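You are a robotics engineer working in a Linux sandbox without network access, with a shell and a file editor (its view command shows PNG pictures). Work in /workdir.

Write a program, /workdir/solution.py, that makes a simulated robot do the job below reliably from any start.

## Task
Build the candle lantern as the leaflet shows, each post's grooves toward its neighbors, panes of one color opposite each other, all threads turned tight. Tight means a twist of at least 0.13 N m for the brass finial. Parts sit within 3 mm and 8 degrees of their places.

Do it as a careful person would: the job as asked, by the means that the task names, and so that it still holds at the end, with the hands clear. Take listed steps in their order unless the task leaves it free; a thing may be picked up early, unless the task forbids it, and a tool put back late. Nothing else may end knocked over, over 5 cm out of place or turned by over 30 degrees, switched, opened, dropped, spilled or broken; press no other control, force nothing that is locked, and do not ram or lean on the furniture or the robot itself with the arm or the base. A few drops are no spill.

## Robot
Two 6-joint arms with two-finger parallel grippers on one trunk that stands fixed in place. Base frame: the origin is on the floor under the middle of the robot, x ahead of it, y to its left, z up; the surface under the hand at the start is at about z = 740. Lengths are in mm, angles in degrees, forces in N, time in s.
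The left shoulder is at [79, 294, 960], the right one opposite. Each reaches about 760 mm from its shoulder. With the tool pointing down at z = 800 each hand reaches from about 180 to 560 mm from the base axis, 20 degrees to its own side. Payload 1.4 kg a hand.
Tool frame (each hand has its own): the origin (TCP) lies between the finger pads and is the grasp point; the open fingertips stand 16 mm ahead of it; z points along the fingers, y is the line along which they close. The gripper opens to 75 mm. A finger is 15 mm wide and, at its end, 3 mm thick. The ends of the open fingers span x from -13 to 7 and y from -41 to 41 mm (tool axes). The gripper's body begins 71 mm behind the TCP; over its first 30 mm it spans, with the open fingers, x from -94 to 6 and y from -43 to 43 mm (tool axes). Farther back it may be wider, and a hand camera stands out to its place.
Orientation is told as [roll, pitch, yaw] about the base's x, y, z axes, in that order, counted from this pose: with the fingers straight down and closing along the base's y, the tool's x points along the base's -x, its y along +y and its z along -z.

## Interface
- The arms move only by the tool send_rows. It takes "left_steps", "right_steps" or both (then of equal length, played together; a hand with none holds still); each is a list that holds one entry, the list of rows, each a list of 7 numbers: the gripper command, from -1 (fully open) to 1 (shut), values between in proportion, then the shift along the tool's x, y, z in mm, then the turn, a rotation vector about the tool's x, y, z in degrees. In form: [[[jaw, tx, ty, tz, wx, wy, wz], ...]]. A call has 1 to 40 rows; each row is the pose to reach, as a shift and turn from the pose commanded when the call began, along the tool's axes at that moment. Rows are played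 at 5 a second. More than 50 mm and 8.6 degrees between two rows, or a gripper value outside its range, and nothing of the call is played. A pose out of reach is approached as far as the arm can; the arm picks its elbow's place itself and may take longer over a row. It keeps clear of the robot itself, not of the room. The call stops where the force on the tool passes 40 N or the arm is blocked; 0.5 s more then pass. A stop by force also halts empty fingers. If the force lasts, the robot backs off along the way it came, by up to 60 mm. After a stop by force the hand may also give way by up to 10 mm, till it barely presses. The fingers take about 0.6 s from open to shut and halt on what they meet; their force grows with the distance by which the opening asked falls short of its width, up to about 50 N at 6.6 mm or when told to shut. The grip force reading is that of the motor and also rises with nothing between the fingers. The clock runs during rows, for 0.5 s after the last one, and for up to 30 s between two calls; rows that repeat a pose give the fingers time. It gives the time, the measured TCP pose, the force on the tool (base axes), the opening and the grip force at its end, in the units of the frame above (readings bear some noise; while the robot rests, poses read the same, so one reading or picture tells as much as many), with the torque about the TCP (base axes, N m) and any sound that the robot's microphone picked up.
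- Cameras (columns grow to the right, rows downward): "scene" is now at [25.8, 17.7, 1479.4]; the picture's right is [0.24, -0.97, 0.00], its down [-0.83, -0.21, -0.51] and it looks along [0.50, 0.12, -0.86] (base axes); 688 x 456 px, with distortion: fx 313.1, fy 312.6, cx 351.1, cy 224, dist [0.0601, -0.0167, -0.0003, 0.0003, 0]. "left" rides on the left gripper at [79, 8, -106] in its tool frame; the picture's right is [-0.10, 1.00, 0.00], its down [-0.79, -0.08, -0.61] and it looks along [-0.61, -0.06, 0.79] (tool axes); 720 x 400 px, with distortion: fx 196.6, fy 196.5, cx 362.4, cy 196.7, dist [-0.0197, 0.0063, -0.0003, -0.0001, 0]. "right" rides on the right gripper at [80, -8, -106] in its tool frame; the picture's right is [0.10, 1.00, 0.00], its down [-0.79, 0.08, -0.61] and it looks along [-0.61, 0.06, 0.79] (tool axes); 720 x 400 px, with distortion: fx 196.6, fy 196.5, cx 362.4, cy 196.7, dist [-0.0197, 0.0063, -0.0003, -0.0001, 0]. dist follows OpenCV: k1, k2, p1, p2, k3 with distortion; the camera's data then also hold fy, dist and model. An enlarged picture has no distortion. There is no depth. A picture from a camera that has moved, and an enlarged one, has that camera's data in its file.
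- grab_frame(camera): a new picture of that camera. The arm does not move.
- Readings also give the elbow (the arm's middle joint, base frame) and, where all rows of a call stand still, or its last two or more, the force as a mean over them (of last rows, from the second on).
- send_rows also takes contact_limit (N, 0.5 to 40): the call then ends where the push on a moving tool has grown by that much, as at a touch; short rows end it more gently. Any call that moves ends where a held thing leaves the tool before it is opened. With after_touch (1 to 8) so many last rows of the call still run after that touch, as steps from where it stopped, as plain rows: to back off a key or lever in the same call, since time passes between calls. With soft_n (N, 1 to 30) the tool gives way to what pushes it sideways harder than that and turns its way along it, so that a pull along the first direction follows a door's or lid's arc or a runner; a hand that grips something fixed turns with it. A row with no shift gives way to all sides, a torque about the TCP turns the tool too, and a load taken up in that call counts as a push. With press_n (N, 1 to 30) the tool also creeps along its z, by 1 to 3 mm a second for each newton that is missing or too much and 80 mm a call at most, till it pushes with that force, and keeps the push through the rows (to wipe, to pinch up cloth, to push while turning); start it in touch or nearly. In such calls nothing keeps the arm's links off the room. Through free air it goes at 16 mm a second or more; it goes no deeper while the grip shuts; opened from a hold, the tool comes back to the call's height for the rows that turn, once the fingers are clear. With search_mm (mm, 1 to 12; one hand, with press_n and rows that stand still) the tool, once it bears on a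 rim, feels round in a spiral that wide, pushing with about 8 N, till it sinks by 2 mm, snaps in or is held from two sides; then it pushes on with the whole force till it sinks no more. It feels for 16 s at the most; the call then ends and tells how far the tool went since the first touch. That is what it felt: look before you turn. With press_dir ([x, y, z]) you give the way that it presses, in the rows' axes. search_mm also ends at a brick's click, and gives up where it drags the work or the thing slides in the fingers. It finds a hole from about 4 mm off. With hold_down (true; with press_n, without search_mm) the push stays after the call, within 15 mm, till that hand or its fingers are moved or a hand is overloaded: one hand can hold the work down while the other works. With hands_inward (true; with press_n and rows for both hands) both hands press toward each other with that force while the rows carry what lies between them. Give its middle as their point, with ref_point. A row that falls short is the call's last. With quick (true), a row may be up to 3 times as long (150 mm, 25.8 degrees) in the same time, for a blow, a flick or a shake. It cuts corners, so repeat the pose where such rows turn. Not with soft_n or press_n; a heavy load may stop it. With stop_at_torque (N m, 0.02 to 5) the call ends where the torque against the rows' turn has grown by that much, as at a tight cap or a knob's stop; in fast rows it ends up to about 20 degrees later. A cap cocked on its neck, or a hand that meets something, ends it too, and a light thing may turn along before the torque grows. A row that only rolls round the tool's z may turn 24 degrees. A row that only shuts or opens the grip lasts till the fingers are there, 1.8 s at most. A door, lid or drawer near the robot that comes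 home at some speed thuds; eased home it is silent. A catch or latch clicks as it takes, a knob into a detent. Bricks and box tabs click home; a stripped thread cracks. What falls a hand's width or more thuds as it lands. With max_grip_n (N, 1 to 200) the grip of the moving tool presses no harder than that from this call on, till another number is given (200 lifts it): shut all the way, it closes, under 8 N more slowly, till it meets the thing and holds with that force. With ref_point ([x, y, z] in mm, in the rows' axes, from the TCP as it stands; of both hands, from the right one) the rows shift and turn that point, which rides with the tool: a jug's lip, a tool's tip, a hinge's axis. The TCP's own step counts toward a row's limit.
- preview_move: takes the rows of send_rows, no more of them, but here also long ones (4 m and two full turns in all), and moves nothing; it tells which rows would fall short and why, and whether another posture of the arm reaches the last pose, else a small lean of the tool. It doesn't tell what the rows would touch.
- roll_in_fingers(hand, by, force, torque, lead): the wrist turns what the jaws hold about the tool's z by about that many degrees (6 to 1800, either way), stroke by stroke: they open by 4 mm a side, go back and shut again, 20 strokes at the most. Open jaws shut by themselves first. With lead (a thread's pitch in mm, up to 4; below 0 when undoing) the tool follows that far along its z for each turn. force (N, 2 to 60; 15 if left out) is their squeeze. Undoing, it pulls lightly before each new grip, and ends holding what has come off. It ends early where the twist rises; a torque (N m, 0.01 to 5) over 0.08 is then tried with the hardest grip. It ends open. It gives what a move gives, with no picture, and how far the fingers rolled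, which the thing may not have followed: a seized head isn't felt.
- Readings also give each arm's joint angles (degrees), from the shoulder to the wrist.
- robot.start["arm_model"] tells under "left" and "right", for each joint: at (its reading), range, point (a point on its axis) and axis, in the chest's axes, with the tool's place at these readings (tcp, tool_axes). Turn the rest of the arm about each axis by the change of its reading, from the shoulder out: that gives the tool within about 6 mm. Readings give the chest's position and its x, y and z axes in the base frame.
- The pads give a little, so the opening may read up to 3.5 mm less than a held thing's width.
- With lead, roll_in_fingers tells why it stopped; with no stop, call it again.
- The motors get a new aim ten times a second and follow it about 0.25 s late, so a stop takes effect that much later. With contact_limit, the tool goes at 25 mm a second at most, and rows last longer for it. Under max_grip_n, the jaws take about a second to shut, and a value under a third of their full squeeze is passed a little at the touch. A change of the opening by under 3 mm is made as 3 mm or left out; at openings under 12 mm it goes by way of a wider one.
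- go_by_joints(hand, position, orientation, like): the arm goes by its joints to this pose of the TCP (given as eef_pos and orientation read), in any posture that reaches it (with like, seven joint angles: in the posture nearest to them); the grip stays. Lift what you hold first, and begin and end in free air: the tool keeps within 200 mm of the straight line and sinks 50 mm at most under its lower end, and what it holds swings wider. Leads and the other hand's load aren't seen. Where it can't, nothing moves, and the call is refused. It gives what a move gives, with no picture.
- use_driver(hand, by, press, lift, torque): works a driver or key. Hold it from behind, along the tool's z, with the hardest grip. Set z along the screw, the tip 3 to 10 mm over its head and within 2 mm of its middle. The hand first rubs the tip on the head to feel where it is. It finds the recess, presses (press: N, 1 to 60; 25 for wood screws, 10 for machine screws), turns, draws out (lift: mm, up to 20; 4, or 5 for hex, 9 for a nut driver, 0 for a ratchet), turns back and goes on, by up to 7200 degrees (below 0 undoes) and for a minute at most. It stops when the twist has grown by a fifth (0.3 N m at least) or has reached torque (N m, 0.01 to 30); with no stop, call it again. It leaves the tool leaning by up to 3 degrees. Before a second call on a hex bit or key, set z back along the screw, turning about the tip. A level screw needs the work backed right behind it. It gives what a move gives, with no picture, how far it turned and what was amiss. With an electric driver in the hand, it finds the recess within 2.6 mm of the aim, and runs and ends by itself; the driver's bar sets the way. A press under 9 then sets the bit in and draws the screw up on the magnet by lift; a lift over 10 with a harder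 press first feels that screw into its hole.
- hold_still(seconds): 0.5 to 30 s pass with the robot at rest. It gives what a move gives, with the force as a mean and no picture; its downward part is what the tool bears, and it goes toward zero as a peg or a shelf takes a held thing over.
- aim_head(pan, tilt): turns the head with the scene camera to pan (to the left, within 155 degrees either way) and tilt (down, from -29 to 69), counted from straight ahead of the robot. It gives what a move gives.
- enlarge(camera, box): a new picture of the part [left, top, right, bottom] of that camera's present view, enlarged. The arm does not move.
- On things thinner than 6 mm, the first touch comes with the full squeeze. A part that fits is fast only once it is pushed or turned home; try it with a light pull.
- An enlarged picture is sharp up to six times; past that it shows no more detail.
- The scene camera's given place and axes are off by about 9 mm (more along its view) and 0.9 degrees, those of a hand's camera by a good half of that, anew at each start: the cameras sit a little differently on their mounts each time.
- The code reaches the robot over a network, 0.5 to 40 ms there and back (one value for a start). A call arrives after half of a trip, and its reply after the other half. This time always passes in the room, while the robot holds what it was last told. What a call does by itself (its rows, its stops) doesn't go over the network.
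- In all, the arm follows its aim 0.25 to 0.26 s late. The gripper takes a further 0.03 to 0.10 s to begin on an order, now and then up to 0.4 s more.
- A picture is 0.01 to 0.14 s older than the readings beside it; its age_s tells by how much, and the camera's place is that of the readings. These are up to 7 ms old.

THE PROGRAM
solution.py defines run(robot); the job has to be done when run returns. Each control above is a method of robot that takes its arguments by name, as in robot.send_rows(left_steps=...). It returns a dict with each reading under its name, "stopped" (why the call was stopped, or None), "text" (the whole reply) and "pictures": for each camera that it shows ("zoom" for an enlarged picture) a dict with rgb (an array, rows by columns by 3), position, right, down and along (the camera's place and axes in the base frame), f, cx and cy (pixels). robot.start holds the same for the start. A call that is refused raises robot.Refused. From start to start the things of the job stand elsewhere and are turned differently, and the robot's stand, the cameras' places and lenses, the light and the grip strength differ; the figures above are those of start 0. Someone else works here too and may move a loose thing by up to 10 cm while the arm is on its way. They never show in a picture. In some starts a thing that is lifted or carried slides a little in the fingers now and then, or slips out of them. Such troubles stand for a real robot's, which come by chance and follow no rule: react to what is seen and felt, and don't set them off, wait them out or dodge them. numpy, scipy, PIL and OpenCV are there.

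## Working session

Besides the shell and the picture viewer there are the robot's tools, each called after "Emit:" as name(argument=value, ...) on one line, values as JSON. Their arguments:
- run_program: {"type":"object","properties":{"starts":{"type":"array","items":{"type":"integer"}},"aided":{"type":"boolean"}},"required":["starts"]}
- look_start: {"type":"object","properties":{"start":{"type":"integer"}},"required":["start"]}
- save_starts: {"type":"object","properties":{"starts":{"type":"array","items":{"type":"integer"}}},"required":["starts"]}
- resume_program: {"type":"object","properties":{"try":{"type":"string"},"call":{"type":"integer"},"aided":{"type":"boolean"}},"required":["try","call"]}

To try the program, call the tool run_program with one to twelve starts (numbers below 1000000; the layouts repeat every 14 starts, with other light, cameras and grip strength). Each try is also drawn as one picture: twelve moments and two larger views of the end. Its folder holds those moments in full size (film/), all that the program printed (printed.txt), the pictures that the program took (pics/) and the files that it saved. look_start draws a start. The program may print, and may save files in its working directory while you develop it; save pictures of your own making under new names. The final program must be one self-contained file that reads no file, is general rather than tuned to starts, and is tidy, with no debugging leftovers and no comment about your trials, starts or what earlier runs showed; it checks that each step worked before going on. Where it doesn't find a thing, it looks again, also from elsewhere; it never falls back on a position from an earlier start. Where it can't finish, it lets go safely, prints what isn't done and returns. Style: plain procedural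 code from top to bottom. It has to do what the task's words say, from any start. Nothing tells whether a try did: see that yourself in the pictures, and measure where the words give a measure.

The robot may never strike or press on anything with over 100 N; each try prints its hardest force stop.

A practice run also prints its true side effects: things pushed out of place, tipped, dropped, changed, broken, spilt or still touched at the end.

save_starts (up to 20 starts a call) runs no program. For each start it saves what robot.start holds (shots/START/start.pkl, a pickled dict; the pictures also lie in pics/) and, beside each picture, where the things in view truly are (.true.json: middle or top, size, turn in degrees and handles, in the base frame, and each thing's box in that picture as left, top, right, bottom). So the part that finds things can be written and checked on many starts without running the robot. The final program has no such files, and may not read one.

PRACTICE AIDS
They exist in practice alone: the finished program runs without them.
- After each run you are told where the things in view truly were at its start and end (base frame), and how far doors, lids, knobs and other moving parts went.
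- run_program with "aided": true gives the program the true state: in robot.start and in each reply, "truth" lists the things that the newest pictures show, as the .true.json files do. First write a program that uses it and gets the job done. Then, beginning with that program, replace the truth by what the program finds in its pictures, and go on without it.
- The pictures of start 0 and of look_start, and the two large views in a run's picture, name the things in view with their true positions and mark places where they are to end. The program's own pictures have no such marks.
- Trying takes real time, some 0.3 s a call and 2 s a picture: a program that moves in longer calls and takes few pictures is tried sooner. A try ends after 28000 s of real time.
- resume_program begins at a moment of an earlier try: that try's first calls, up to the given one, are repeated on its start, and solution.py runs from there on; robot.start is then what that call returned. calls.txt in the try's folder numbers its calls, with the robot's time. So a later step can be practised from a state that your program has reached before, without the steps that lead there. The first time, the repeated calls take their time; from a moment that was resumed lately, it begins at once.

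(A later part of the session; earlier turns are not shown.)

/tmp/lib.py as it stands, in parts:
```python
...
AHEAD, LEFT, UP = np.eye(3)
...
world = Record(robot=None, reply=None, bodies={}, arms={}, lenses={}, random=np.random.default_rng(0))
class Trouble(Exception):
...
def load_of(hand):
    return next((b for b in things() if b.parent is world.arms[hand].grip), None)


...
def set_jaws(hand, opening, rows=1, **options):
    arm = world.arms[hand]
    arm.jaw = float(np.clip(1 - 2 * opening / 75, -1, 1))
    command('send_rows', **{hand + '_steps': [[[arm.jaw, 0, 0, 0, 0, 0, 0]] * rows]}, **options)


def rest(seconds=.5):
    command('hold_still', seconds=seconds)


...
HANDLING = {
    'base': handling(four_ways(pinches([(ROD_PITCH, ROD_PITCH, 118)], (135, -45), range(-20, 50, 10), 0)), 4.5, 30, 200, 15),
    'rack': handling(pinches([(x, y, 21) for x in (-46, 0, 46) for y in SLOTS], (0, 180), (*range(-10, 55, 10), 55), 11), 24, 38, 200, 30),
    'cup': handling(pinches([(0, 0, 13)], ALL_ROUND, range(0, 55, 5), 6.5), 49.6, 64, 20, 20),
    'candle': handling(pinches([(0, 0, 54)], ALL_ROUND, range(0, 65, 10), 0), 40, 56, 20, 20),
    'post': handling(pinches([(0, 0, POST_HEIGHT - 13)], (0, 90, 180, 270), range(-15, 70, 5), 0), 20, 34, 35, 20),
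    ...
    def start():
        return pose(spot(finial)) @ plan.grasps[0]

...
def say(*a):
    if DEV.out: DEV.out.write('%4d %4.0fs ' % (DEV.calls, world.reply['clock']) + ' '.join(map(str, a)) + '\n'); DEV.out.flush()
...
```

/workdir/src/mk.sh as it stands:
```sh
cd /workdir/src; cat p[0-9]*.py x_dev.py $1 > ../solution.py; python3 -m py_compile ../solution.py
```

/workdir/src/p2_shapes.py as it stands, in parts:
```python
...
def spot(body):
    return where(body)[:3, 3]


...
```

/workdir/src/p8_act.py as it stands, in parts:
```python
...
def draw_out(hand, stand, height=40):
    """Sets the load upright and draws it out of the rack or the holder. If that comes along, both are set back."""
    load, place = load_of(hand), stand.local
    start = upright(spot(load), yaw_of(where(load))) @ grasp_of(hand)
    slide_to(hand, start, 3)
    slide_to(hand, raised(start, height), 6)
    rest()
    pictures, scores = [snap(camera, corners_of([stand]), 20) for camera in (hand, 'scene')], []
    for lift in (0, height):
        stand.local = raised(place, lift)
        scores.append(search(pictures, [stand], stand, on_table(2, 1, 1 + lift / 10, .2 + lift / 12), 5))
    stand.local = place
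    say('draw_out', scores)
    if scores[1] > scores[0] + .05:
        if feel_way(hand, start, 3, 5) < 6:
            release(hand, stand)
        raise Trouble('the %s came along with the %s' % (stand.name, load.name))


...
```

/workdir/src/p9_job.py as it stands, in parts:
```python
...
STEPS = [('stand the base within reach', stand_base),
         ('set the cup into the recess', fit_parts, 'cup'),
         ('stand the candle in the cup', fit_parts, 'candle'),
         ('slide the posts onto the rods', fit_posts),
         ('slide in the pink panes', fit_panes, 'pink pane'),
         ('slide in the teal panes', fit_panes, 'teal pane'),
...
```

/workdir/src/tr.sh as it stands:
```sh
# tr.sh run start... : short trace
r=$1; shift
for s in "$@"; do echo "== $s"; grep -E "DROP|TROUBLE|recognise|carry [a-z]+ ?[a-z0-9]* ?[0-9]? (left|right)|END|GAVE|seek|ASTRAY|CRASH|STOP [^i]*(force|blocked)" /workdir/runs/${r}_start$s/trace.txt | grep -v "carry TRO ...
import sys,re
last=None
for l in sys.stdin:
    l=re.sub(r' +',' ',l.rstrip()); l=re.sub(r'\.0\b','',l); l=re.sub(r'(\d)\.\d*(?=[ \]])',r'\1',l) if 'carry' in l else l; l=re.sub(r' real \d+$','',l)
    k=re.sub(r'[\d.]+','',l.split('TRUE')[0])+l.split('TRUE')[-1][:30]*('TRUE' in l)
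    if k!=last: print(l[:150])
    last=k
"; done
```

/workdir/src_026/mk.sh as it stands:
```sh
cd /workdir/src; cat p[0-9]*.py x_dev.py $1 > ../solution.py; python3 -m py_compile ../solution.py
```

```bash
cd /workdir/src; sed -i 's/    if scores\[1\] > scores\[0\] + .05:/    if scores[1] > scores[0]:/; s/say(.draw_out., scores)/say("draw_out", np.round(scores, 2).tolist())/' p8_act.py; cat e_drop.py; cat p3_move.py
```

```text
# practice: let go of loads at random moments, and run the steps in an order of their own
DROP = Record(at=None, rng=None, chance=.6, limit=1500, count={})
_play = play
def play(hand, joints, **options):
    load = load_of(hand)
    if load and DROP.at is not None and not np.isnan(joints).any():
        n = int((DROP.at - world.reply['clock']) / .2)
        if n < len(joints):
            if n > 0 and _play(hand, joints[:n], **options): return 'stopped'
            DROP.at = None; say('DROP', load.name, spot(load)); set_jaws(hand, HANDLING[load.kind].width + 9, 2); set_jaws(hand, 0, 1); rest(); return 'the held thing left the tool'
    return _play(hand, joints, **options)
_take = take
def take(body, plan):
    DROP.at = None; r = _take(body, plan)
    if body.kind in RESTING and not body.fallen and DROP.count.get(body.name, 0) < DROP.most.get(body.kind, 1) and DROP.rng.uniform() < DROP.chance and body.parent is not None and not world.arms[plan.hand].goal.direct:
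        DROP.count[body.name] = DROP.count.get(body.name, 0) + 1; DROP.at = world.reply['clock'] + DROP.rng.uniform(1.5, 8)
    return r
_persist = persist
def persist(step, *a):
    try: _persist(step, *a)
    except Trouble as t: say('GAVE UP', t); clear_hands()
_regroup = regroup
def regroup(s):
    if time.time() - DEV.t0 > DROP.limit: raise KeyError('time')
    _regroup(s)
_carry = carry
def carry(*a):
    if time.time() - DEV.t0 > DROP.limit: raise KeyError('time')
    _carry(*a)
_begin = begin
def begin(robot):
    _begin(robot); seed = int(abs(sum(robot.start['left_eef_pos']) + 3 * sum(robot.start['right_eef_pos'])) * 10); DROP.rng = np.random.default_rng(seed)
    DROP.most = dict(cup=2, candle=2, frame=1); DROP.chance = .9; S = list(STEPS)
    try:
        with open('/tmp/order_%d' % os.getpid(), 'w'): pass
        import fcntl
        with open('/workdir/order.txt', 'r+') as f:
            fcntl.flock(f, fcntl.LOCK_EX); k = int(f.read() or 0); f.seek(0); f.write('%3d' % (k + 1))
    except OSError: k = seed
    STEPS[1:] = [S[i] for i in [(1, 2, 8, 3), (3, 1, 2), (8, 2, 1), (2, 1, 3), (3, 8), (8, 3)][k % 6]]; say('ORDER', k)
# ---------------------------------------------------------------- moving

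def command(name, **arguments):
    try:
        reply = getattr(world.robot, name)(**arguments)
    except world.robot.Refused as refusal:
        raise Trouble('the robot refused: %s' % refusal)
    if 'clock' in reply:
        world.reply = reply
        note_readings()
    return reply


def read_pose(hand):
    axes = Rotation.from_euler('xyz', world.reply[hand + '_orientation'], degrees=True).as_matrix()
    return pose(world.reply[hand + '_eef_pos'], axes @ FINGERS_DOWN)


def note_readings():
    for hand, arm in world.arms.items():
        joints = solve_joints(hand, read_pose(hand))
        if np.isnan(joints).any():
            joints = np.delete(world.reply[hand + '_joint angles'], 2)
        arm.readings, arm.joints = joints, true_joints(hand, joints, arm.errors)
        arm.opening = world.reply[hand + '_grip_width']
        arm.force = np.array(world.reply[hand + '_force'])
        arm.body.local = tool_at(hand, arm.joints)
        arm.body.shape = hand_shape(SIDE[hand], round(max(arm.opening, 0)))


def hand_pose(hand):
    return world.arms[hand].body.local


def aim_of(hand):
    """The true pose that the arm was last told to take."""
    arm = world.arms[hand]
    readings = solve_joints(hand, arm.aim)
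    return hand_pose(hand) if np.isnan(readings).any() else tool_at(hand, true_joints(hand, readings, arm.errors))


def load_of(hand):
    return next((b for b in things() if b.parent is world.arms[hand].grip), None)


def astray(hand, aim, give):
    miss = to_six(inverse(aim) @ read_pose(hand))
    return length(miss[:3]) > give or length(miss[3:]) > .8 * give


def play(hand, joints, give=10., **options):
    """Sends the arm through these true joint angles. Gives the reason if it was stopped, or fell short by more than give."""
    arm = world.arms[hand]
    if np.isnan(joints).any():
        raise Trouble('a pose is out of reach')
    poses = chain(hand, joints - deviation(hand, joints, arm.errors))[0]
    for first in range(0, len(poses), 40):
        part = poses[first:first + 40]
        rows = [[arm.jaw] + row for row in to_six(inverse(arm.aim) @ part).tolist()]
        stopped = command('send_rows', **{hand + '_steps': [rows]}, **options)['stopped']
        if not stopped and astray(hand, part[-1], give):
            rest()
            stopped = 'it fell short' if astray(hand, part[-1], give) else None
        if stopped:
            note_stop(hand, part, stopped)
            return stopped
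        arm.aim = part[-1]
    return None


def note_stop(hand, poses, reason):
    """After a stop the commanded pose is the measured one; after a touch that was asked for, it lies on the rows' line."""
    arm = world.arms[hand]
    ends = np.concatenate([arm.aim[None], poses])
    arm.aim, arm.rests = read_pose(hand), 1
    if 'as was asked' in reason:
        line = np.concatenate([ends[:1]] + [between(a, b, .3) for a, b in zip(ends, ends[1:])])[:, :3, 3]
        arm.aim[:3, 3] = line[length(line - arm.aim[:3, 3]).argmin()]


def settle(hand):
    """Lets the arm come to rest. Rows count from the commanded pose, which is not told: the readings refine it."""
    arm = world.arms[hand]
    rest()
    arm.rests = min(arm.rests + 1, 12)
    gain = np.repeat((max(1 / arm.rests, .6), 1 / arm.rests), 3)
    arm.aim = arm.aim @ from_six(gain * to_six(inverse(arm.aim) @ read_pose(hand)))


def glide(hand, T, step=20., **options):
    """Moves the tool along a straight line."""
    return play(hand, joints_for(hand, between(aim_of(hand), T, step)), **options)


def set_jaws(hand, opening, rows=1, **options):
    arm = world.arms[hand]
    arm.jaw = float(np.clip(1 - 2 * opening / 75, -1, 1))
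    command('send_rows', **{hand + '_steps': [[[arm.jaw, 0, 0, 0, 0, 0, 0]] * rows]}, **options)


def rest(seconds=.5):
    command('hold_still', seconds=seconds)


def as_read(hand, joints):
    """Points on the hand and the middles of the arm's balls, where the robot itself takes them to be."""
    T, points = chain(hand, joints - deviation(hand, joints, world.arms[hand].errors))
    return apply(T, hand_shape(SIDE[hand], 60).skin[::11]), along_links(points)[..., 7:, :]


def surroundings(hand, ignore=(), postures=None):
    """Points on all that this arm must keep clear of. The other arm counts as it stands, or in these postures."""
    other, ball = OTHER[hand], skin_of(prism(circle(BALL, count=6), -BALL / 2, BALL / 2), 30)
    points = [skin_points(standing_but(ignore))]
    middles = [(0, 0, z) for z in range(750, 1450, 50)] + [shoulder(h) - z * UP for h in SIDE for z in (0, 50, 100)]
    guarded = [NOWHERE[None, :3, 3]]
    for joints in [world.arms[other].joints] if postures is None else postures:
        move = tool_at(other, joints) @ inverse(hand_pose(other))
        points.append(apply(move, skin_points(family(world.arms[other].body))))
        middles += list(arm_balls(other, joints))
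        skin, links = as_read(other, joints)
        guarded += [skin, (links[:, None] + ball).reshape(-1, 3)]
    points = np.vstack(points + [(np.array(middles)[:, None] + ball).reshape(-1, 3)])
    return Record(points=points, tree=cKDTree(points), guarded=cKDTree(np.vstack(guarded)))


def stack_faces(faces):
    most = max(len(f) for f in faces)
    return np.array([f[np.arange(most) % len(f)] for f in faces])


def bulk(solids):
    corners = np.vstack(solids)
    return Record(faces=stack_faces([faces_of(s) for s in solids]), corners=corners, low=corners.min(0), high=corners.max(0))


def hand_bulk(hand, opening):
    return bulk(hand_shape(SIDE[hand], round(opening)).solids)


def loaded_bulk(hand):
    arm = world.arms[hand]
    loads = [apply(inverse(hand_pose(hand)) @ where(b), b.shape.box) for b in family(arm.body)[1:]]
    return bulk(arm.body.shape.solids + loads)


def guard_gap(hand, joints, around):
    """How far the arm is from the zones round the pedestal and the other arm, which the robot will not enter."""
    skin, links = as_read(hand, joints)
    gaps = [(np.abs(skin) - PEDESTAL).max(-1).min(-1)]
    gaps += [around.guarded.query(p, distance_upper_bound=reach + 25)[0].min(-1) - reach for p, reach in ((skin, 54), (links, 54 + BALL))]
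    return np.min(gaps, 0)


def clearance(hand, joints, mover, around, most=30.):
    """For each set of joint angles, the gap between the arm and the table or the points around, up to most."""
    T = tool_at(hand, joints)
    height = apply(T, mover.corners)[..., 2].min(-1) - TABLE
    gaps = np.minimum(np.minimum(height + 3, 3 * height - 2), most)
    gaps = np.minimum(gaps, around.tree.query(arm_balls(hand, joints)[:, 8:], distance_upper_bound=BALL + most)[0].min(-1) - BALL)
    gaps = np.minimum(gaps, 3 * guard_gap(hand, joints, around))
    middles = apply(T, [(mover.low + mover.high) / 2])[:, 0]
    for i, near in enumerate(around.tree.query_ball_point(middles, length(mover.high - mover.low) / 2 + most)):
        points = apply(inverse(T[i]), around.points[near])
        points = points[((points > mover.low - most) & (points < mover.high + most)).all(-1)]
        if len(points):
            gaps[i] = min(gaps[i], (mover.faces[..., :3] @ points.T + mover.faces[..., 3:]).max(1).min())
    return gaps


def sweep(hand, joints):
    """The places of the tool, the camera side of the hand and the elbow: their travel measures a move."""
    T, points = chain(hand, joints)
    return np.concatenate([apply(T, [(0, 0, 0), (90, 0, -110), (-90, 0, -60)]), points[..., 1:2, :]], -2)


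def joint_steps(hand, start, end, step, turn=7.5):
    fine = start + (end - start) * np.linspace(0, 1, 13)[:, None]
    T = chain(hand, fine)[0]
    count = 12 * max(length(np.diff(sweep(hand, fine), axis=0)).max() / step,
                     length(to_six(inverse(T[:-1]) @ T[1:])[:, 3:]).max() / turn, 1e-3)
    count = int(np.ceil(count))
    return start + (end - start) * (np.arange(1, count + 1) / count)[:, None]


def find_route(hand, goal, margin):
    """Joint angles to pass through on a free way to the goal, or None."""
    start = world.arms[hand].joints
    mover, around = loaded_bulk(hand), surroundings(hand)
    ends = np.array([start, goal])
    end_gaps, end_sweeps = clearance(hand, ends, mover, around, margin), sweep(hand, ends)

    def free(joints):
        away = length(sweep(hand, joints)[:, None] - end_sweeps).max(-1)
        need = np.minimum((np.maximum(end_gaps, -1) - 2 + .15 * away).min(-1), margin)
        return clearance(hand, joints, mover, around, margin) >= need - 1e-6

    def passable(a, b):
        steps = joint_steps(hand, a, b, 14.)
        return all(free(steps[k::4]).all() for k in range(min(4, len(steps))))

    if passable(start, goal):
        return [goal]
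    for spread in (12, 25, 40):
        share = np.clip(world.random.uniform(-.3, 1.3, (90, 1)), 0, 1)
        vias = start + (goal - start) * share + world.random.normal((0, -1, 0, 0, 0, 0), .7, (90, 6)) * spread
        vias = np.vstack([vias, *joints_for(hand, raised(tool_at(hand, ends), spread * np.array([[1], [3]])))])
        vias = vias[slack(hand, vias) > 2]
        nodes = np.vstack([ends, vias[free(vias)]])
        places = sweep(hand, nodes)
        cost = length(places[:, None] - places).max(-1) + np.abs(nodes[:, None] - nodes).max(-1) + 20
        cost[0, 1] = cost[1, 0] = np.inf
        checked = set()
        for _ in range(60):
            distance, before = dijkstra(cost, indices=1, return_predecessors=True)
            if np.isinf(distance[0]):
                break
            way = [0]
            while way[-1] != 1:
                way.append(before[way[-1]])
            for a, b in zip(way, way[1:]):
                if (a, b) not in checked and not passable(nodes[a], nodes[b]):
                    cost[a, b] = cost[b, a] = np.inf
                    break
                checked.add((a, b))
            else:
                return nodes[way[1:]]
    return None


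def forget_drift(hand):
    """Drops the correction that the last look made to the arm's pose: it holds only near there."""
    arm = world.arms[hand]
    arm.errors = arm_errors(hand, arm.errors.values)
    note_readings()


def try_travel(hand, goal, margin):
    """Takes the arm to these joint angles, round all that is known. Gives whether it got there."""
    arm = world.arms[hand]
    for _ in range(2):
        forget_drift(hand)
        route = None if np.isnan(goal).any() else find_route(hand, goal, margin)
        if route is None:
            return False
        ends, step = [arm.joints] + list(route), 30. if load_of(hand) else 45.
        stopped = play(hand, np.vstack([joint_steps(hand, a, b, step) for a, b in zip(ends, ends[1:])]))
        check_hold(hand)
        if not stopped:
            return True
        if stopped != 'it fell short' or length(arm.force) > 10:
            raise Trouble('the %s arm was stopped: %s' % (hand, stopped))
    return False


def travel(hand, goal):
    if not (try_travel(hand, goal, 22) or try_travel(hand, goal, 12)):
        raise Trouble('no free way for the %s arm' % hand)


def park(hand):
    """Swings the arm aside, out of the way and out of the scene camera's view."""
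    goal = joints_for(hand, tool(shoulder(hand) + (20, 270 * SIDE[hand], 90), 85 * SIDE[hand], 30))
    if np.abs(goal - world.arms[hand].joints).max() > 10:
        travel(hand, goal)


def park_both():
    """Parks the empty hand first; one that is boxed in has its turn after the other."""
    first, second = sorted(SIDE, key=lambda hand: load_of(hand) is not None)
    try:
        park(first)
    except Trouble:
        park(second)
        park(first)
    park(second)


def begin(robot):
    world.robot, world.reply = robot, robot.start
    world.bodies.clear()
    for camera, picture in robot.start['pictures'].items():
        world.lenses[camera] = Record(size=np.array(picture['rgb'].shape[1::-1]), f=picture['f'],
                                      centre=np.array([picture['cx'], picture['cy']]), k1=picture.get('dist', [0])[0],
                                      table=np.array([210., 205., 185.]))
    for hand in SIDE:
        body = add_body(hand + ' hand', 'hand', read_pose(hand))
        mount = inverse(read_pose(hand)) @ camera_pose(robot.start['pictures'][hand])
        add_body(hand, 'camera', mount, body)
        world.arms[hand] = Record(body=body, grip=add_body(hand + ' grip', 'grip', pose(), body), mount=mount,
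                                  aim=read_pose(hand), rests=1, jaw=-1., calibrated=False, goal=None, tries=0,
                                  errors=arm_errors(hand, ERROR_MEAN))
    note_readings()
```

```bash
cd /workdir/src; cat p8x_push.py p8y_pane.py
```

```text
# ---------------------------------------------------------------- pushing parts that cannot be gripped

FINGERTIPS = at_height(rectangle(5.5, 2.8, -.5), 16)
PUSHING = (tool(np.zeros(3), ALL_ROUND[::2, None, None], np.arange(0., 61, 15)[:, None])
           @ pose(axes=about(AHEAD, np.array([0., 20, -20])))).reshape(-1, 4, 4)
SKIM = 1.3


def floor_room(bodies):
    """A map of how far each square mm of the table is from these bodies; negative within them."""
    taken = (relief(bodies) > TABLE).astype(np.uint8)
    return cv2.distanceTransform(1 - taken, cv2.DIST_L2, 3) - cv2.distanceTransform(taken, cv2.DIST_L2, 3)


def awkwardness(points):
    """A cost for places on the table that are hard to reach, or near its edge."""
    beyond = np.maximum(np.abs(distance_to_arms(points) - 380) - 130, 0) + np.maximum(250 - points[..., 0], 0)
    return beyond / 40 + np.maximum(45 - room_on_table(points), 0) / 5


def plan_push(body, points):
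    """The best hand and its poses for leading the shut fingertips through these points; None if there is no way."""
    tips = apply(PUSHING, FINGERTIPS)
    lowest = tips[..., 2:] < tips[..., 2:].min(1, keepdims=True) + .5
    paths = pose(points - ((tips * lowest).sum(1) / lowest.sum(1))[:, None]) @ PUSHING[:, None]
    hover, best = max(top_of(host_of(body)) - points[0, 2], 20) + 30, None
    whole = np.concatenate([raised(paths[:, :1], hover * np.array([1, .6, .3, 0])), paths[:, :0:-2], raised(paths[:, -1:], hover * np.array([.5, 1]))], 1)
    for hand in SIDE:
        mover, before, after = hand_bulk(hand, 0), surroundings(hand, [], []), surroundings(hand, [body], [])
        costs = strain(hand, whole) + (180 - lean_of(PUSHING)) / 30
        for g in np.argsort(costs)[:60]:
            if costs[g] >= (best.cost if best else np.inf):
                break
            joints = joints_for(hand, raised(whole[g], 3))
            gap = min(clearance(hand, joints[:4], mover, before, 10).min(), clearance(hand, joints[4:], mover, after, 10).min())
            if gap > 2 and costs[g] + (10 - gap) / 5 < (best.cost if best else np.inf):
                best = Record(hand=hand, path=paths[g], hover=hover, on_table=points[0, 2] < TABLE + 3, cost=costs[g] + (10 - gap) / 5)
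    return best


def touch_down(hand, body, T):
    """Lowers the fingertips from above until they touch the table, which they should in the pose T. Gives the error."""
    slide_to(hand, raised(T, 35))
    if feel_way(hand, raised(T, 8), 5, 6) > 3 or feel_way(hand, raised(T, -6), 1.5, 3) > 9.5:
        raise Trouble('something is in the way of the fingers at the %s' % body.name, body)
    return hand_pose(hand)[2, 3] - T[2, 3]


def push(body, plan, move):
    """Pushes a part with the shut fingertips, by which it should make this move, and looks where it has got to."""
    hand, planned = plan.hand, middle_of(body.kind, where(body))
    park(OTHER[hand])
    set_jaws(hand, 0, max_grip_n=20)
    travel(hand, joints_for(hand, raised(plan.path[0], plan.hover)))
    look(hand, body)
    path = pose(middle_of(body.kind, where(body)) - planned) @ plan.path
    if plan.on_table:
        path = raised(path, touch_down(hand, body, raised(path[0], -SKIM)))
    else:
        reach_down(hand, body, path[0], plan.hover)
    stopped = play(hand, joints_for(hand, np.concatenate([path[:1]] + [between(a, b, 5) for a, b in zip(path, path[1:])])), contact_limit=8)
    slide_to(hand, pose(3 * unit((path[-2] - path[-1])[:3, 3])) @ aim_of(hand))
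    slide_to(hand, raised(aim_of(hand), plan.hover), 10)
    body.local = move @ body.local
    if lies_flat(body) and not stopped:
        with suppress(Trouble):
            return look(hand, body)
    lose(body)
    if not inspect(body, body.last):
        raise Trouble('the %s is not where it was pushed' % body.name)


def nudge(body):
    """Pushes a part straight out into the open, off whatever it lies on. Gives whether there was a way."""
    others, options = standing_but([body]), []
    heights, room = relief(others), floor_room(others)
    skin, middle, steps = skin_points([body]), middle_of(body.kind, where(body)), np.arange(0., 160, 5)
    for way in about(UP, ALL_ROUND) @ AHEAD:
        moved = skin + steps[:, None, None] * way
        clashes = (moved[..., 2] < on_map(heights, moved) - 4).sum(1)
        costs = steps / 120 + awkwardness(middle + steps[:, None] * way) + (40 - np.clip(on_map(room, moved).min(1), -25, 40)) / 12
        costs += 100 * (np.maximum.accumulate(clashes) > clashes[0] + 2) + 100 * (steps < 25)
        rolling = body.fallen * (body.kind in ROUND) * (1 - abs(where(body)[:3, 2] @ way))
        distance, across = steps[costs.argmin()], np.cross(UP, way)
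        for aside in np.linspace(-.7, .7, 5) * np.abs((skin - middle) @ across).max():
            strip = skin[np.abs((skin - middle) @ across - aside) < 5]
            if costs.min() < 100 and len(strip):
                points = middle + aside * across + way * (((strip - middle) @ way).min() + np.linspace(-13, distance - 4, 9)[:, None])
                points[:, 2] = max(on_map(heights, points).max() + SKIM, strip[:, 2].min() - 4)
                if points[0, 2] < strip[:, 2].max() - 3:
                    options.append((costs.min() + abs(aside) / 25 + rolling + world.random.uniform(), points, pose(distance * way)))
    for _, points, move in sorted(options, key=lambda option: option[0])[:40]:
        plan = plan_push(body, points)
        if plan:
            push(body, plan, move)
            return True
    return False


# ---------------------------------------------------------------- raising a pane that lies flat
# Such a pane is too wide for the fingers. It is pushed to a side of the lantern and tipped up against that.
# Points on the table are complex numbers here, and so are turns.

WALLS = np.concatenate([QUARTERS @ pose((x, 70, 0)) for x in (-30, 0, 30)])
PANE_RIM = line_points(rim(rectangle(44.5, PANE_HEIGHT / 2), 0), 14)[0] @ (1, 1j, 0)
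PANE_RIM = np.append(PANE_RIM, rectangle(44.5, PANE_HEIGHT / 2) @ (1, 1j))


def edge_pushes():
    """How a pane shifts and turns, step by step, when it is pushed at points of its edge, and the way of the fingertips."""
    points = np.append(np.linspace(-34, 34, 5) - .5j * PANE_HEIGHT, np.linspace(-49j, 49j, 5) - 44.5)
    points, inward = np.append(points, -points).repeat(3)[:, None], np.repeat([1j, 1, -1j, -1], 15)[:, None]
    ways = inward * np.exp(1j * np.radians(np.tile((-12, 0, 12), 20)))[:, None]
    rates, steps = (points.conj() * ways).imag / np.abs(PANE_RIM).max() ** 2, np.arange(12., 109, 12)
    shifts, turns = np.cumsum(12 * ways * np.exp(1j * rates * (steps - 6)), 1), np.exp(1j * rates * steps)
    return Record(shifts=shifts, turns=turns, tips=np.hstack([points - 13 * inward, points - 4 * inward, shifts + turns * (points - 4 * inward)]))


EDGE_PUSHES = edge_pushes()


def as_points(numbers, height=0.):
    return np.stack([numbers.real, numbers.imag, np.full(np.shape(numbers), TABLE + height)], -1)


def as_numbers(T):
    """The middle of a pane that lies in the pose T, and the direction of its width."""
    return middle_of(PANES[0], T) @ (1, 1j, 0), T[:3, 2] @ (-1j, 1, 0)


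def tipping(wall, axes, angles, press):
    """Poses of the shut hand, turned as axes, that tip a pane up against a wall. They aim too near the wall by press."""
    tips, angles = FINGERTIPS @ axes.T, np.radians(angles)
    tip = tips[(tips @ (LEFT + UP)).argmin()]
    height, reach = tip[2] - tips[:, 2].min() + .8, PANE_HEIGHT - 1 - 2.5 * np.sin(angles)
    points = np.column_stack([0 * angles, reach * np.cos(angles) + (5 - height) * np.sin(angles) - press,
                              reach * np.sin(angles) + height * np.cos(angles)])
    return wall @ pose(points - tip, axes)


def tipping_plans(ignore):
    """For each place at the lantern where a pane can be tipped up, the best hand and how that is turned."""
    turns = [(about(AHEAD, -14) @ tool(np.zeros(3), yaw + aside, tilt)[:3, :3], abs(aside) / 40 + tilt / 40)
             for yaw in (0, 180) for aside in (0, 25, -25) for tilt in (0, 15, 30, 45)]
    plans, room = {}, floor_room(standing_but(ignore))
    for hand in SIDE:
        mover, around = hand_bulk(hand, 0), surroundings(hand, ignore, [])
        for k, wall in enumerate(where(world.bodies['base']) @ WALLS):
            middle, turn = as_numbers(wall @ pose((0, PANE_HEIGHT / 2 + 12, 0)) @ FLAT)
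            if on_map(room, as_points(middle + turn * PANE_RIM)).min() < 2 or room_on_table(as_points(middle + 75j * turn)) < 3:
                continue
            for axes, cost in turns:
                path = tipping(wall, axes, np.linspace(0, 90, 7), 0)
                path = np.concatenate([raised(pose(28 * wall[:3, 1]) @ path[0], np.array([50, 3])), path[1:], raised(path[-1:], 40)])
                cost += strain(hand, path)
                if cost < (plans[k].cost if k in plans else np.inf):
                    gap = clearance(hand, joints_for(hand, path), mover, around, 12).min()
                    cost += (12 - gap) ** 2 / 100 if gap > 1 else np.inf
                    if cost < (plans[k].cost if k in plans else np.inf):
                        plans[k] = Record(hand=hand, axes=axes, wall=WALLS[k], middle=middle, turn=turn, cost=cost)
    return list(plans.values())


def misfit(plan, middle, turn):
    """How far a pane lies from where it can be tipped up, along the wall, across it and in its turn; up to 1 will do."""
    shift = (middle - plan.middle) / plan.turn
    return np.abs([shift.real / 18, shift.imag / 13, np.degrees(np.angle((turn / plan.turn) ** 2)) / 2 / 10])


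def push_routes(pane, plans):
    """Searches for a few pushes in a row that bring a pane to a wall. Gives the first ones of such routes, best first."""
    room, (middle, turn) = floor_room(standing_but([pane])), as_numbers(where(pane))
    margin = min(on_map(room, as_points(middle + turn * PANE_RIM)).min(), 6)
    shape, totals = EDGE_PUSHES.shifts.shape, np.full(EDGE_PUSHES.shifts.size, np.inf)

    def onward(states):
        middles, turns, costs, firsts = states.T[..., None, None]
        tips = as_points(middles + turns * EDGE_PUSHES.tips)
        middles, turns = middles + turns * EDGE_PUSHES.shifts, turns * EDGE_PUSHES.turns
        gaps = on_map(room, as_points(middles[..., None] + turns[..., None] * PANE_RIM)).min(-1)
        cramped = np.maximum(14 - on_map(room, tips), 0) + 100 * (room_on_table(tips) < 3) * (np.arange(shape[1] + 2) == 0)
        steps = .06 + np.maximum(margin - gaps, 0) / 2 + awkwardness(as_points(middles)) / 6 + cramped[..., 2:] / 8
        costs = costs + 1 + cramped[..., :1] / 2 + np.cumsum(steps + 100 * (np.abs(np.angle(EDGE_PUSHES.turns)) > .8), -1)
        firsts = np.where(firsts.real < 0, np.arange(totals.size).reshape(shape), firsts)
        states = np.stack([middles, turns, costs, firsts], -1).reshape(-1, 4)
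        return states[states[:, 2].real < 25]

    states = np.array([(middle, turn, 0, -1)])
    for _ in range(6):
        states = piecewise(onward, states, 40)
        middles, turns, costs, firsts = *states.T[:2], states[:, 2].real, states[:, 3].real.astype(int)
        hopes = np.full(len(states), np.inf)
        for plan in plans:
            miss = misfit(plan, middles, turns)
            np.minimum.at(totals, firsts, np.where(miss.max(0) < .7, costs + plan.cost + miss.mean(0), np.inf))
            hopes = np.minimum(hopes, costs + plan.cost + length(miss.T) / 4)
        order = np.argsort(hopes)[:20000]
        cells = np.round([middles.real / 16, middles.imag / 16, np.angle(turns ** 2) * 3]).T[order]
        states = states[order[np.sort(np.unique(cells, axis=0, return_index=True)[1])[:400]]]
        if np.isfinite(totals).sum() > 20:
            break
    return [np.unravel_index(k, shape) for k in np.argsort(totals)[:min(np.isfinite(totals).sum(), 25)]]


def push_toward_wall(pane, plans):
    """Gives whether there was a way."""
    middle, turn = as_numbers(where(pane))
    for kind, step in push_routes(pane, plans):
        plan = plan_push(pane, as_points(middle + turn * EDGE_PUSHES.tips[kind, :step + 3], SKIM))
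        if plan:
            end = upright(as_points(middle + turn * EDGE_PUSHES.shifts[kind, step]), np.degrees(np.angle(EDGE_PUSHES.turns[kind, step])))
            push(pane, plan, end @ pose(-as_points(middle)))
            return True
    return False


def tip_up(pane, plan):
    """Pushes the far end of a pane with a fingertip: first against the wall, then up until the pane stands."""
    hand, base = plan.hand, world.bodies['base']

    def wall():
        T = where(base) @ plan.wall
        return T @ pose((middle_of(pane.kind, inverse(T) @ where(pane))[0], 0, 0))

    def behind():
        return tipping(wall(), plan.axes, [0], PANE_HEIGHT / 2 - middle_of(pane.kind, inverse(wall()) @ where(pane))[1] - 10)[0]

    def follow(poses):
        if play(hand, joints_for(hand, raised(poses, height)), 25):
            raise Trouble('the %s cannot be tipped up' % pane.name, pane)

    park(OTHER[hand])
    set_jaws(hand, 0, max_grip_n=20)
    travel(hand, joints_for(hand, raised(behind(), 50)))
    look(hand, base)
    look(hand, pane)
    height = touch_down(hand, pane, behind()) + 1.2
    angles = np.concatenate([[0, 0, .5, 1.5], np.arange(3, 71, 2.5)])
    arc = tipping(wall(), plan.axes, angles, 13 - angles / 12)
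    follow(np.concatenate([behind()[None], between(behind(), arc[0], 3), arc]))
    pane.local = wall() @ pose((0, 2.5, 0), about(AHEAD, -15))
    look(hand, base)
    follow(tipping(wall(), plan.axes, np.arange(78, 90.1, 1), 0))
    slide_to(hand, raised(aim_of(hand), 45), 3)
    pane.local = wall() @ pose((0, 3, 0))
    lose(pane)
    if not inspect(pane, pane.last) or lean_of(where(pane)) > 80:
        raise Trouble('the %s did not stand up' % pane.name)


def raise_pane(pane):
    """Takes the next step toward standing a flat pane up: clears its way, pushes it or tips it. Gives whether there was one."""
    light = [b for b in things(*ROUND, 'frame') if found(b) and b.parent is None]
    plans, (middle, turn) = tipping_plans([pane] + light), as_numbers(where(pane))
    if not plans:
        return False
    nearest = min(plans, key=lambda plan: plan.cost + abs(plan.middle - middle) / 100)
    lane = as_points(np.append(np.linspace(middle, nearest.middle, 12), nearest.middle + 30j * nearest.turn))
    if any(length(footprint(b, where(b))[:, None, :2] - lane[:, :2]).min() < 75 and set_aside(b, lane) for b in light):
        return True
    plans = tipping_plans([pane])
    ready = [plan for plan in plans if misfit(plan, middle, turn).max() < 1]
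    if ready:
        tip_up(pane, min(ready, key=lambda plan: plan.cost))
    return bool(ready or plans and push_toward_wall(pane, plans))
```

```bash
cd /workdir/src; cat > e_drop.py <<'E'
# practice: let go of loads at random moments
DROP = Record(at=None, rng=None, limit=5200, count=0, most=4, chance={'cup': .1, 'candle': .1, 'post': .1, 'pink pane': .3, 'teal pane': .3, 'frame': .3, 'finial': .2})
_play = play
def play(hand, joints, give=10., **options):
    load = load_of(hand)
    if load and DROP.at is not None and not np.isnan(joints).any():
        n, DROP.at = DROP.at, DROP.at - len(joints)
        if n < len(joints):
            if n > 0 and _play(hand, joints[:n], give, **options): return 'stopped'
            DROP.at = None; say('DROP', load.name, spot(load)); set_jaws(hand, HANDLING[load.kind].width + 9, 2); set_jaws(hand, 0, 1); rest(); return 'the held thing left the tool'
    return _play(hand, joints, give, **options)
_take = take
def take(body, plan):
    DROP.at = None; r = _take(body, plan)
    if DROP.count < DROP.most and DROP.rng.uniform() < DROP.chance.get(body.kind, 0) and body.last is None and not world.arms[plan.hand].goal.direct:
        DROP.count += 1; DROP.at = int(DROP.rng.uniform(6, 34))
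    return r
_persist = persist
def persist(step, *a):
    try: _persist(step, *a)
    except Trouble as t: say('GAVE UP', t); raise
_regroup = regroup
def regroup(s):
    if time.time() - DEV.t0 > DROP.limit: raise KeyError('time')
    _regroup(s)
_carry = carry
def carry(*a):
    if time.time() - DEV.t0 > DROP.limit: raise KeyError('time')
    _carry(*a)
_begin = begin
def begin(robot):
    _begin(robot); seed = int(abs(sum(robot.start['left_eef_pos']) + 3 * sum(robot.start['right_eef_pos'])) * 10); DROP.rng = np.random.default_rng(seed)
    STEPS.pop()
E
sh mk.sh e_drop.py; sed -i 's/"DROP|TROUBLE|/"DROP|TROUBLE|  push|  tip_up|  nudge|/' tr.sh
```

```text
(no output)
```

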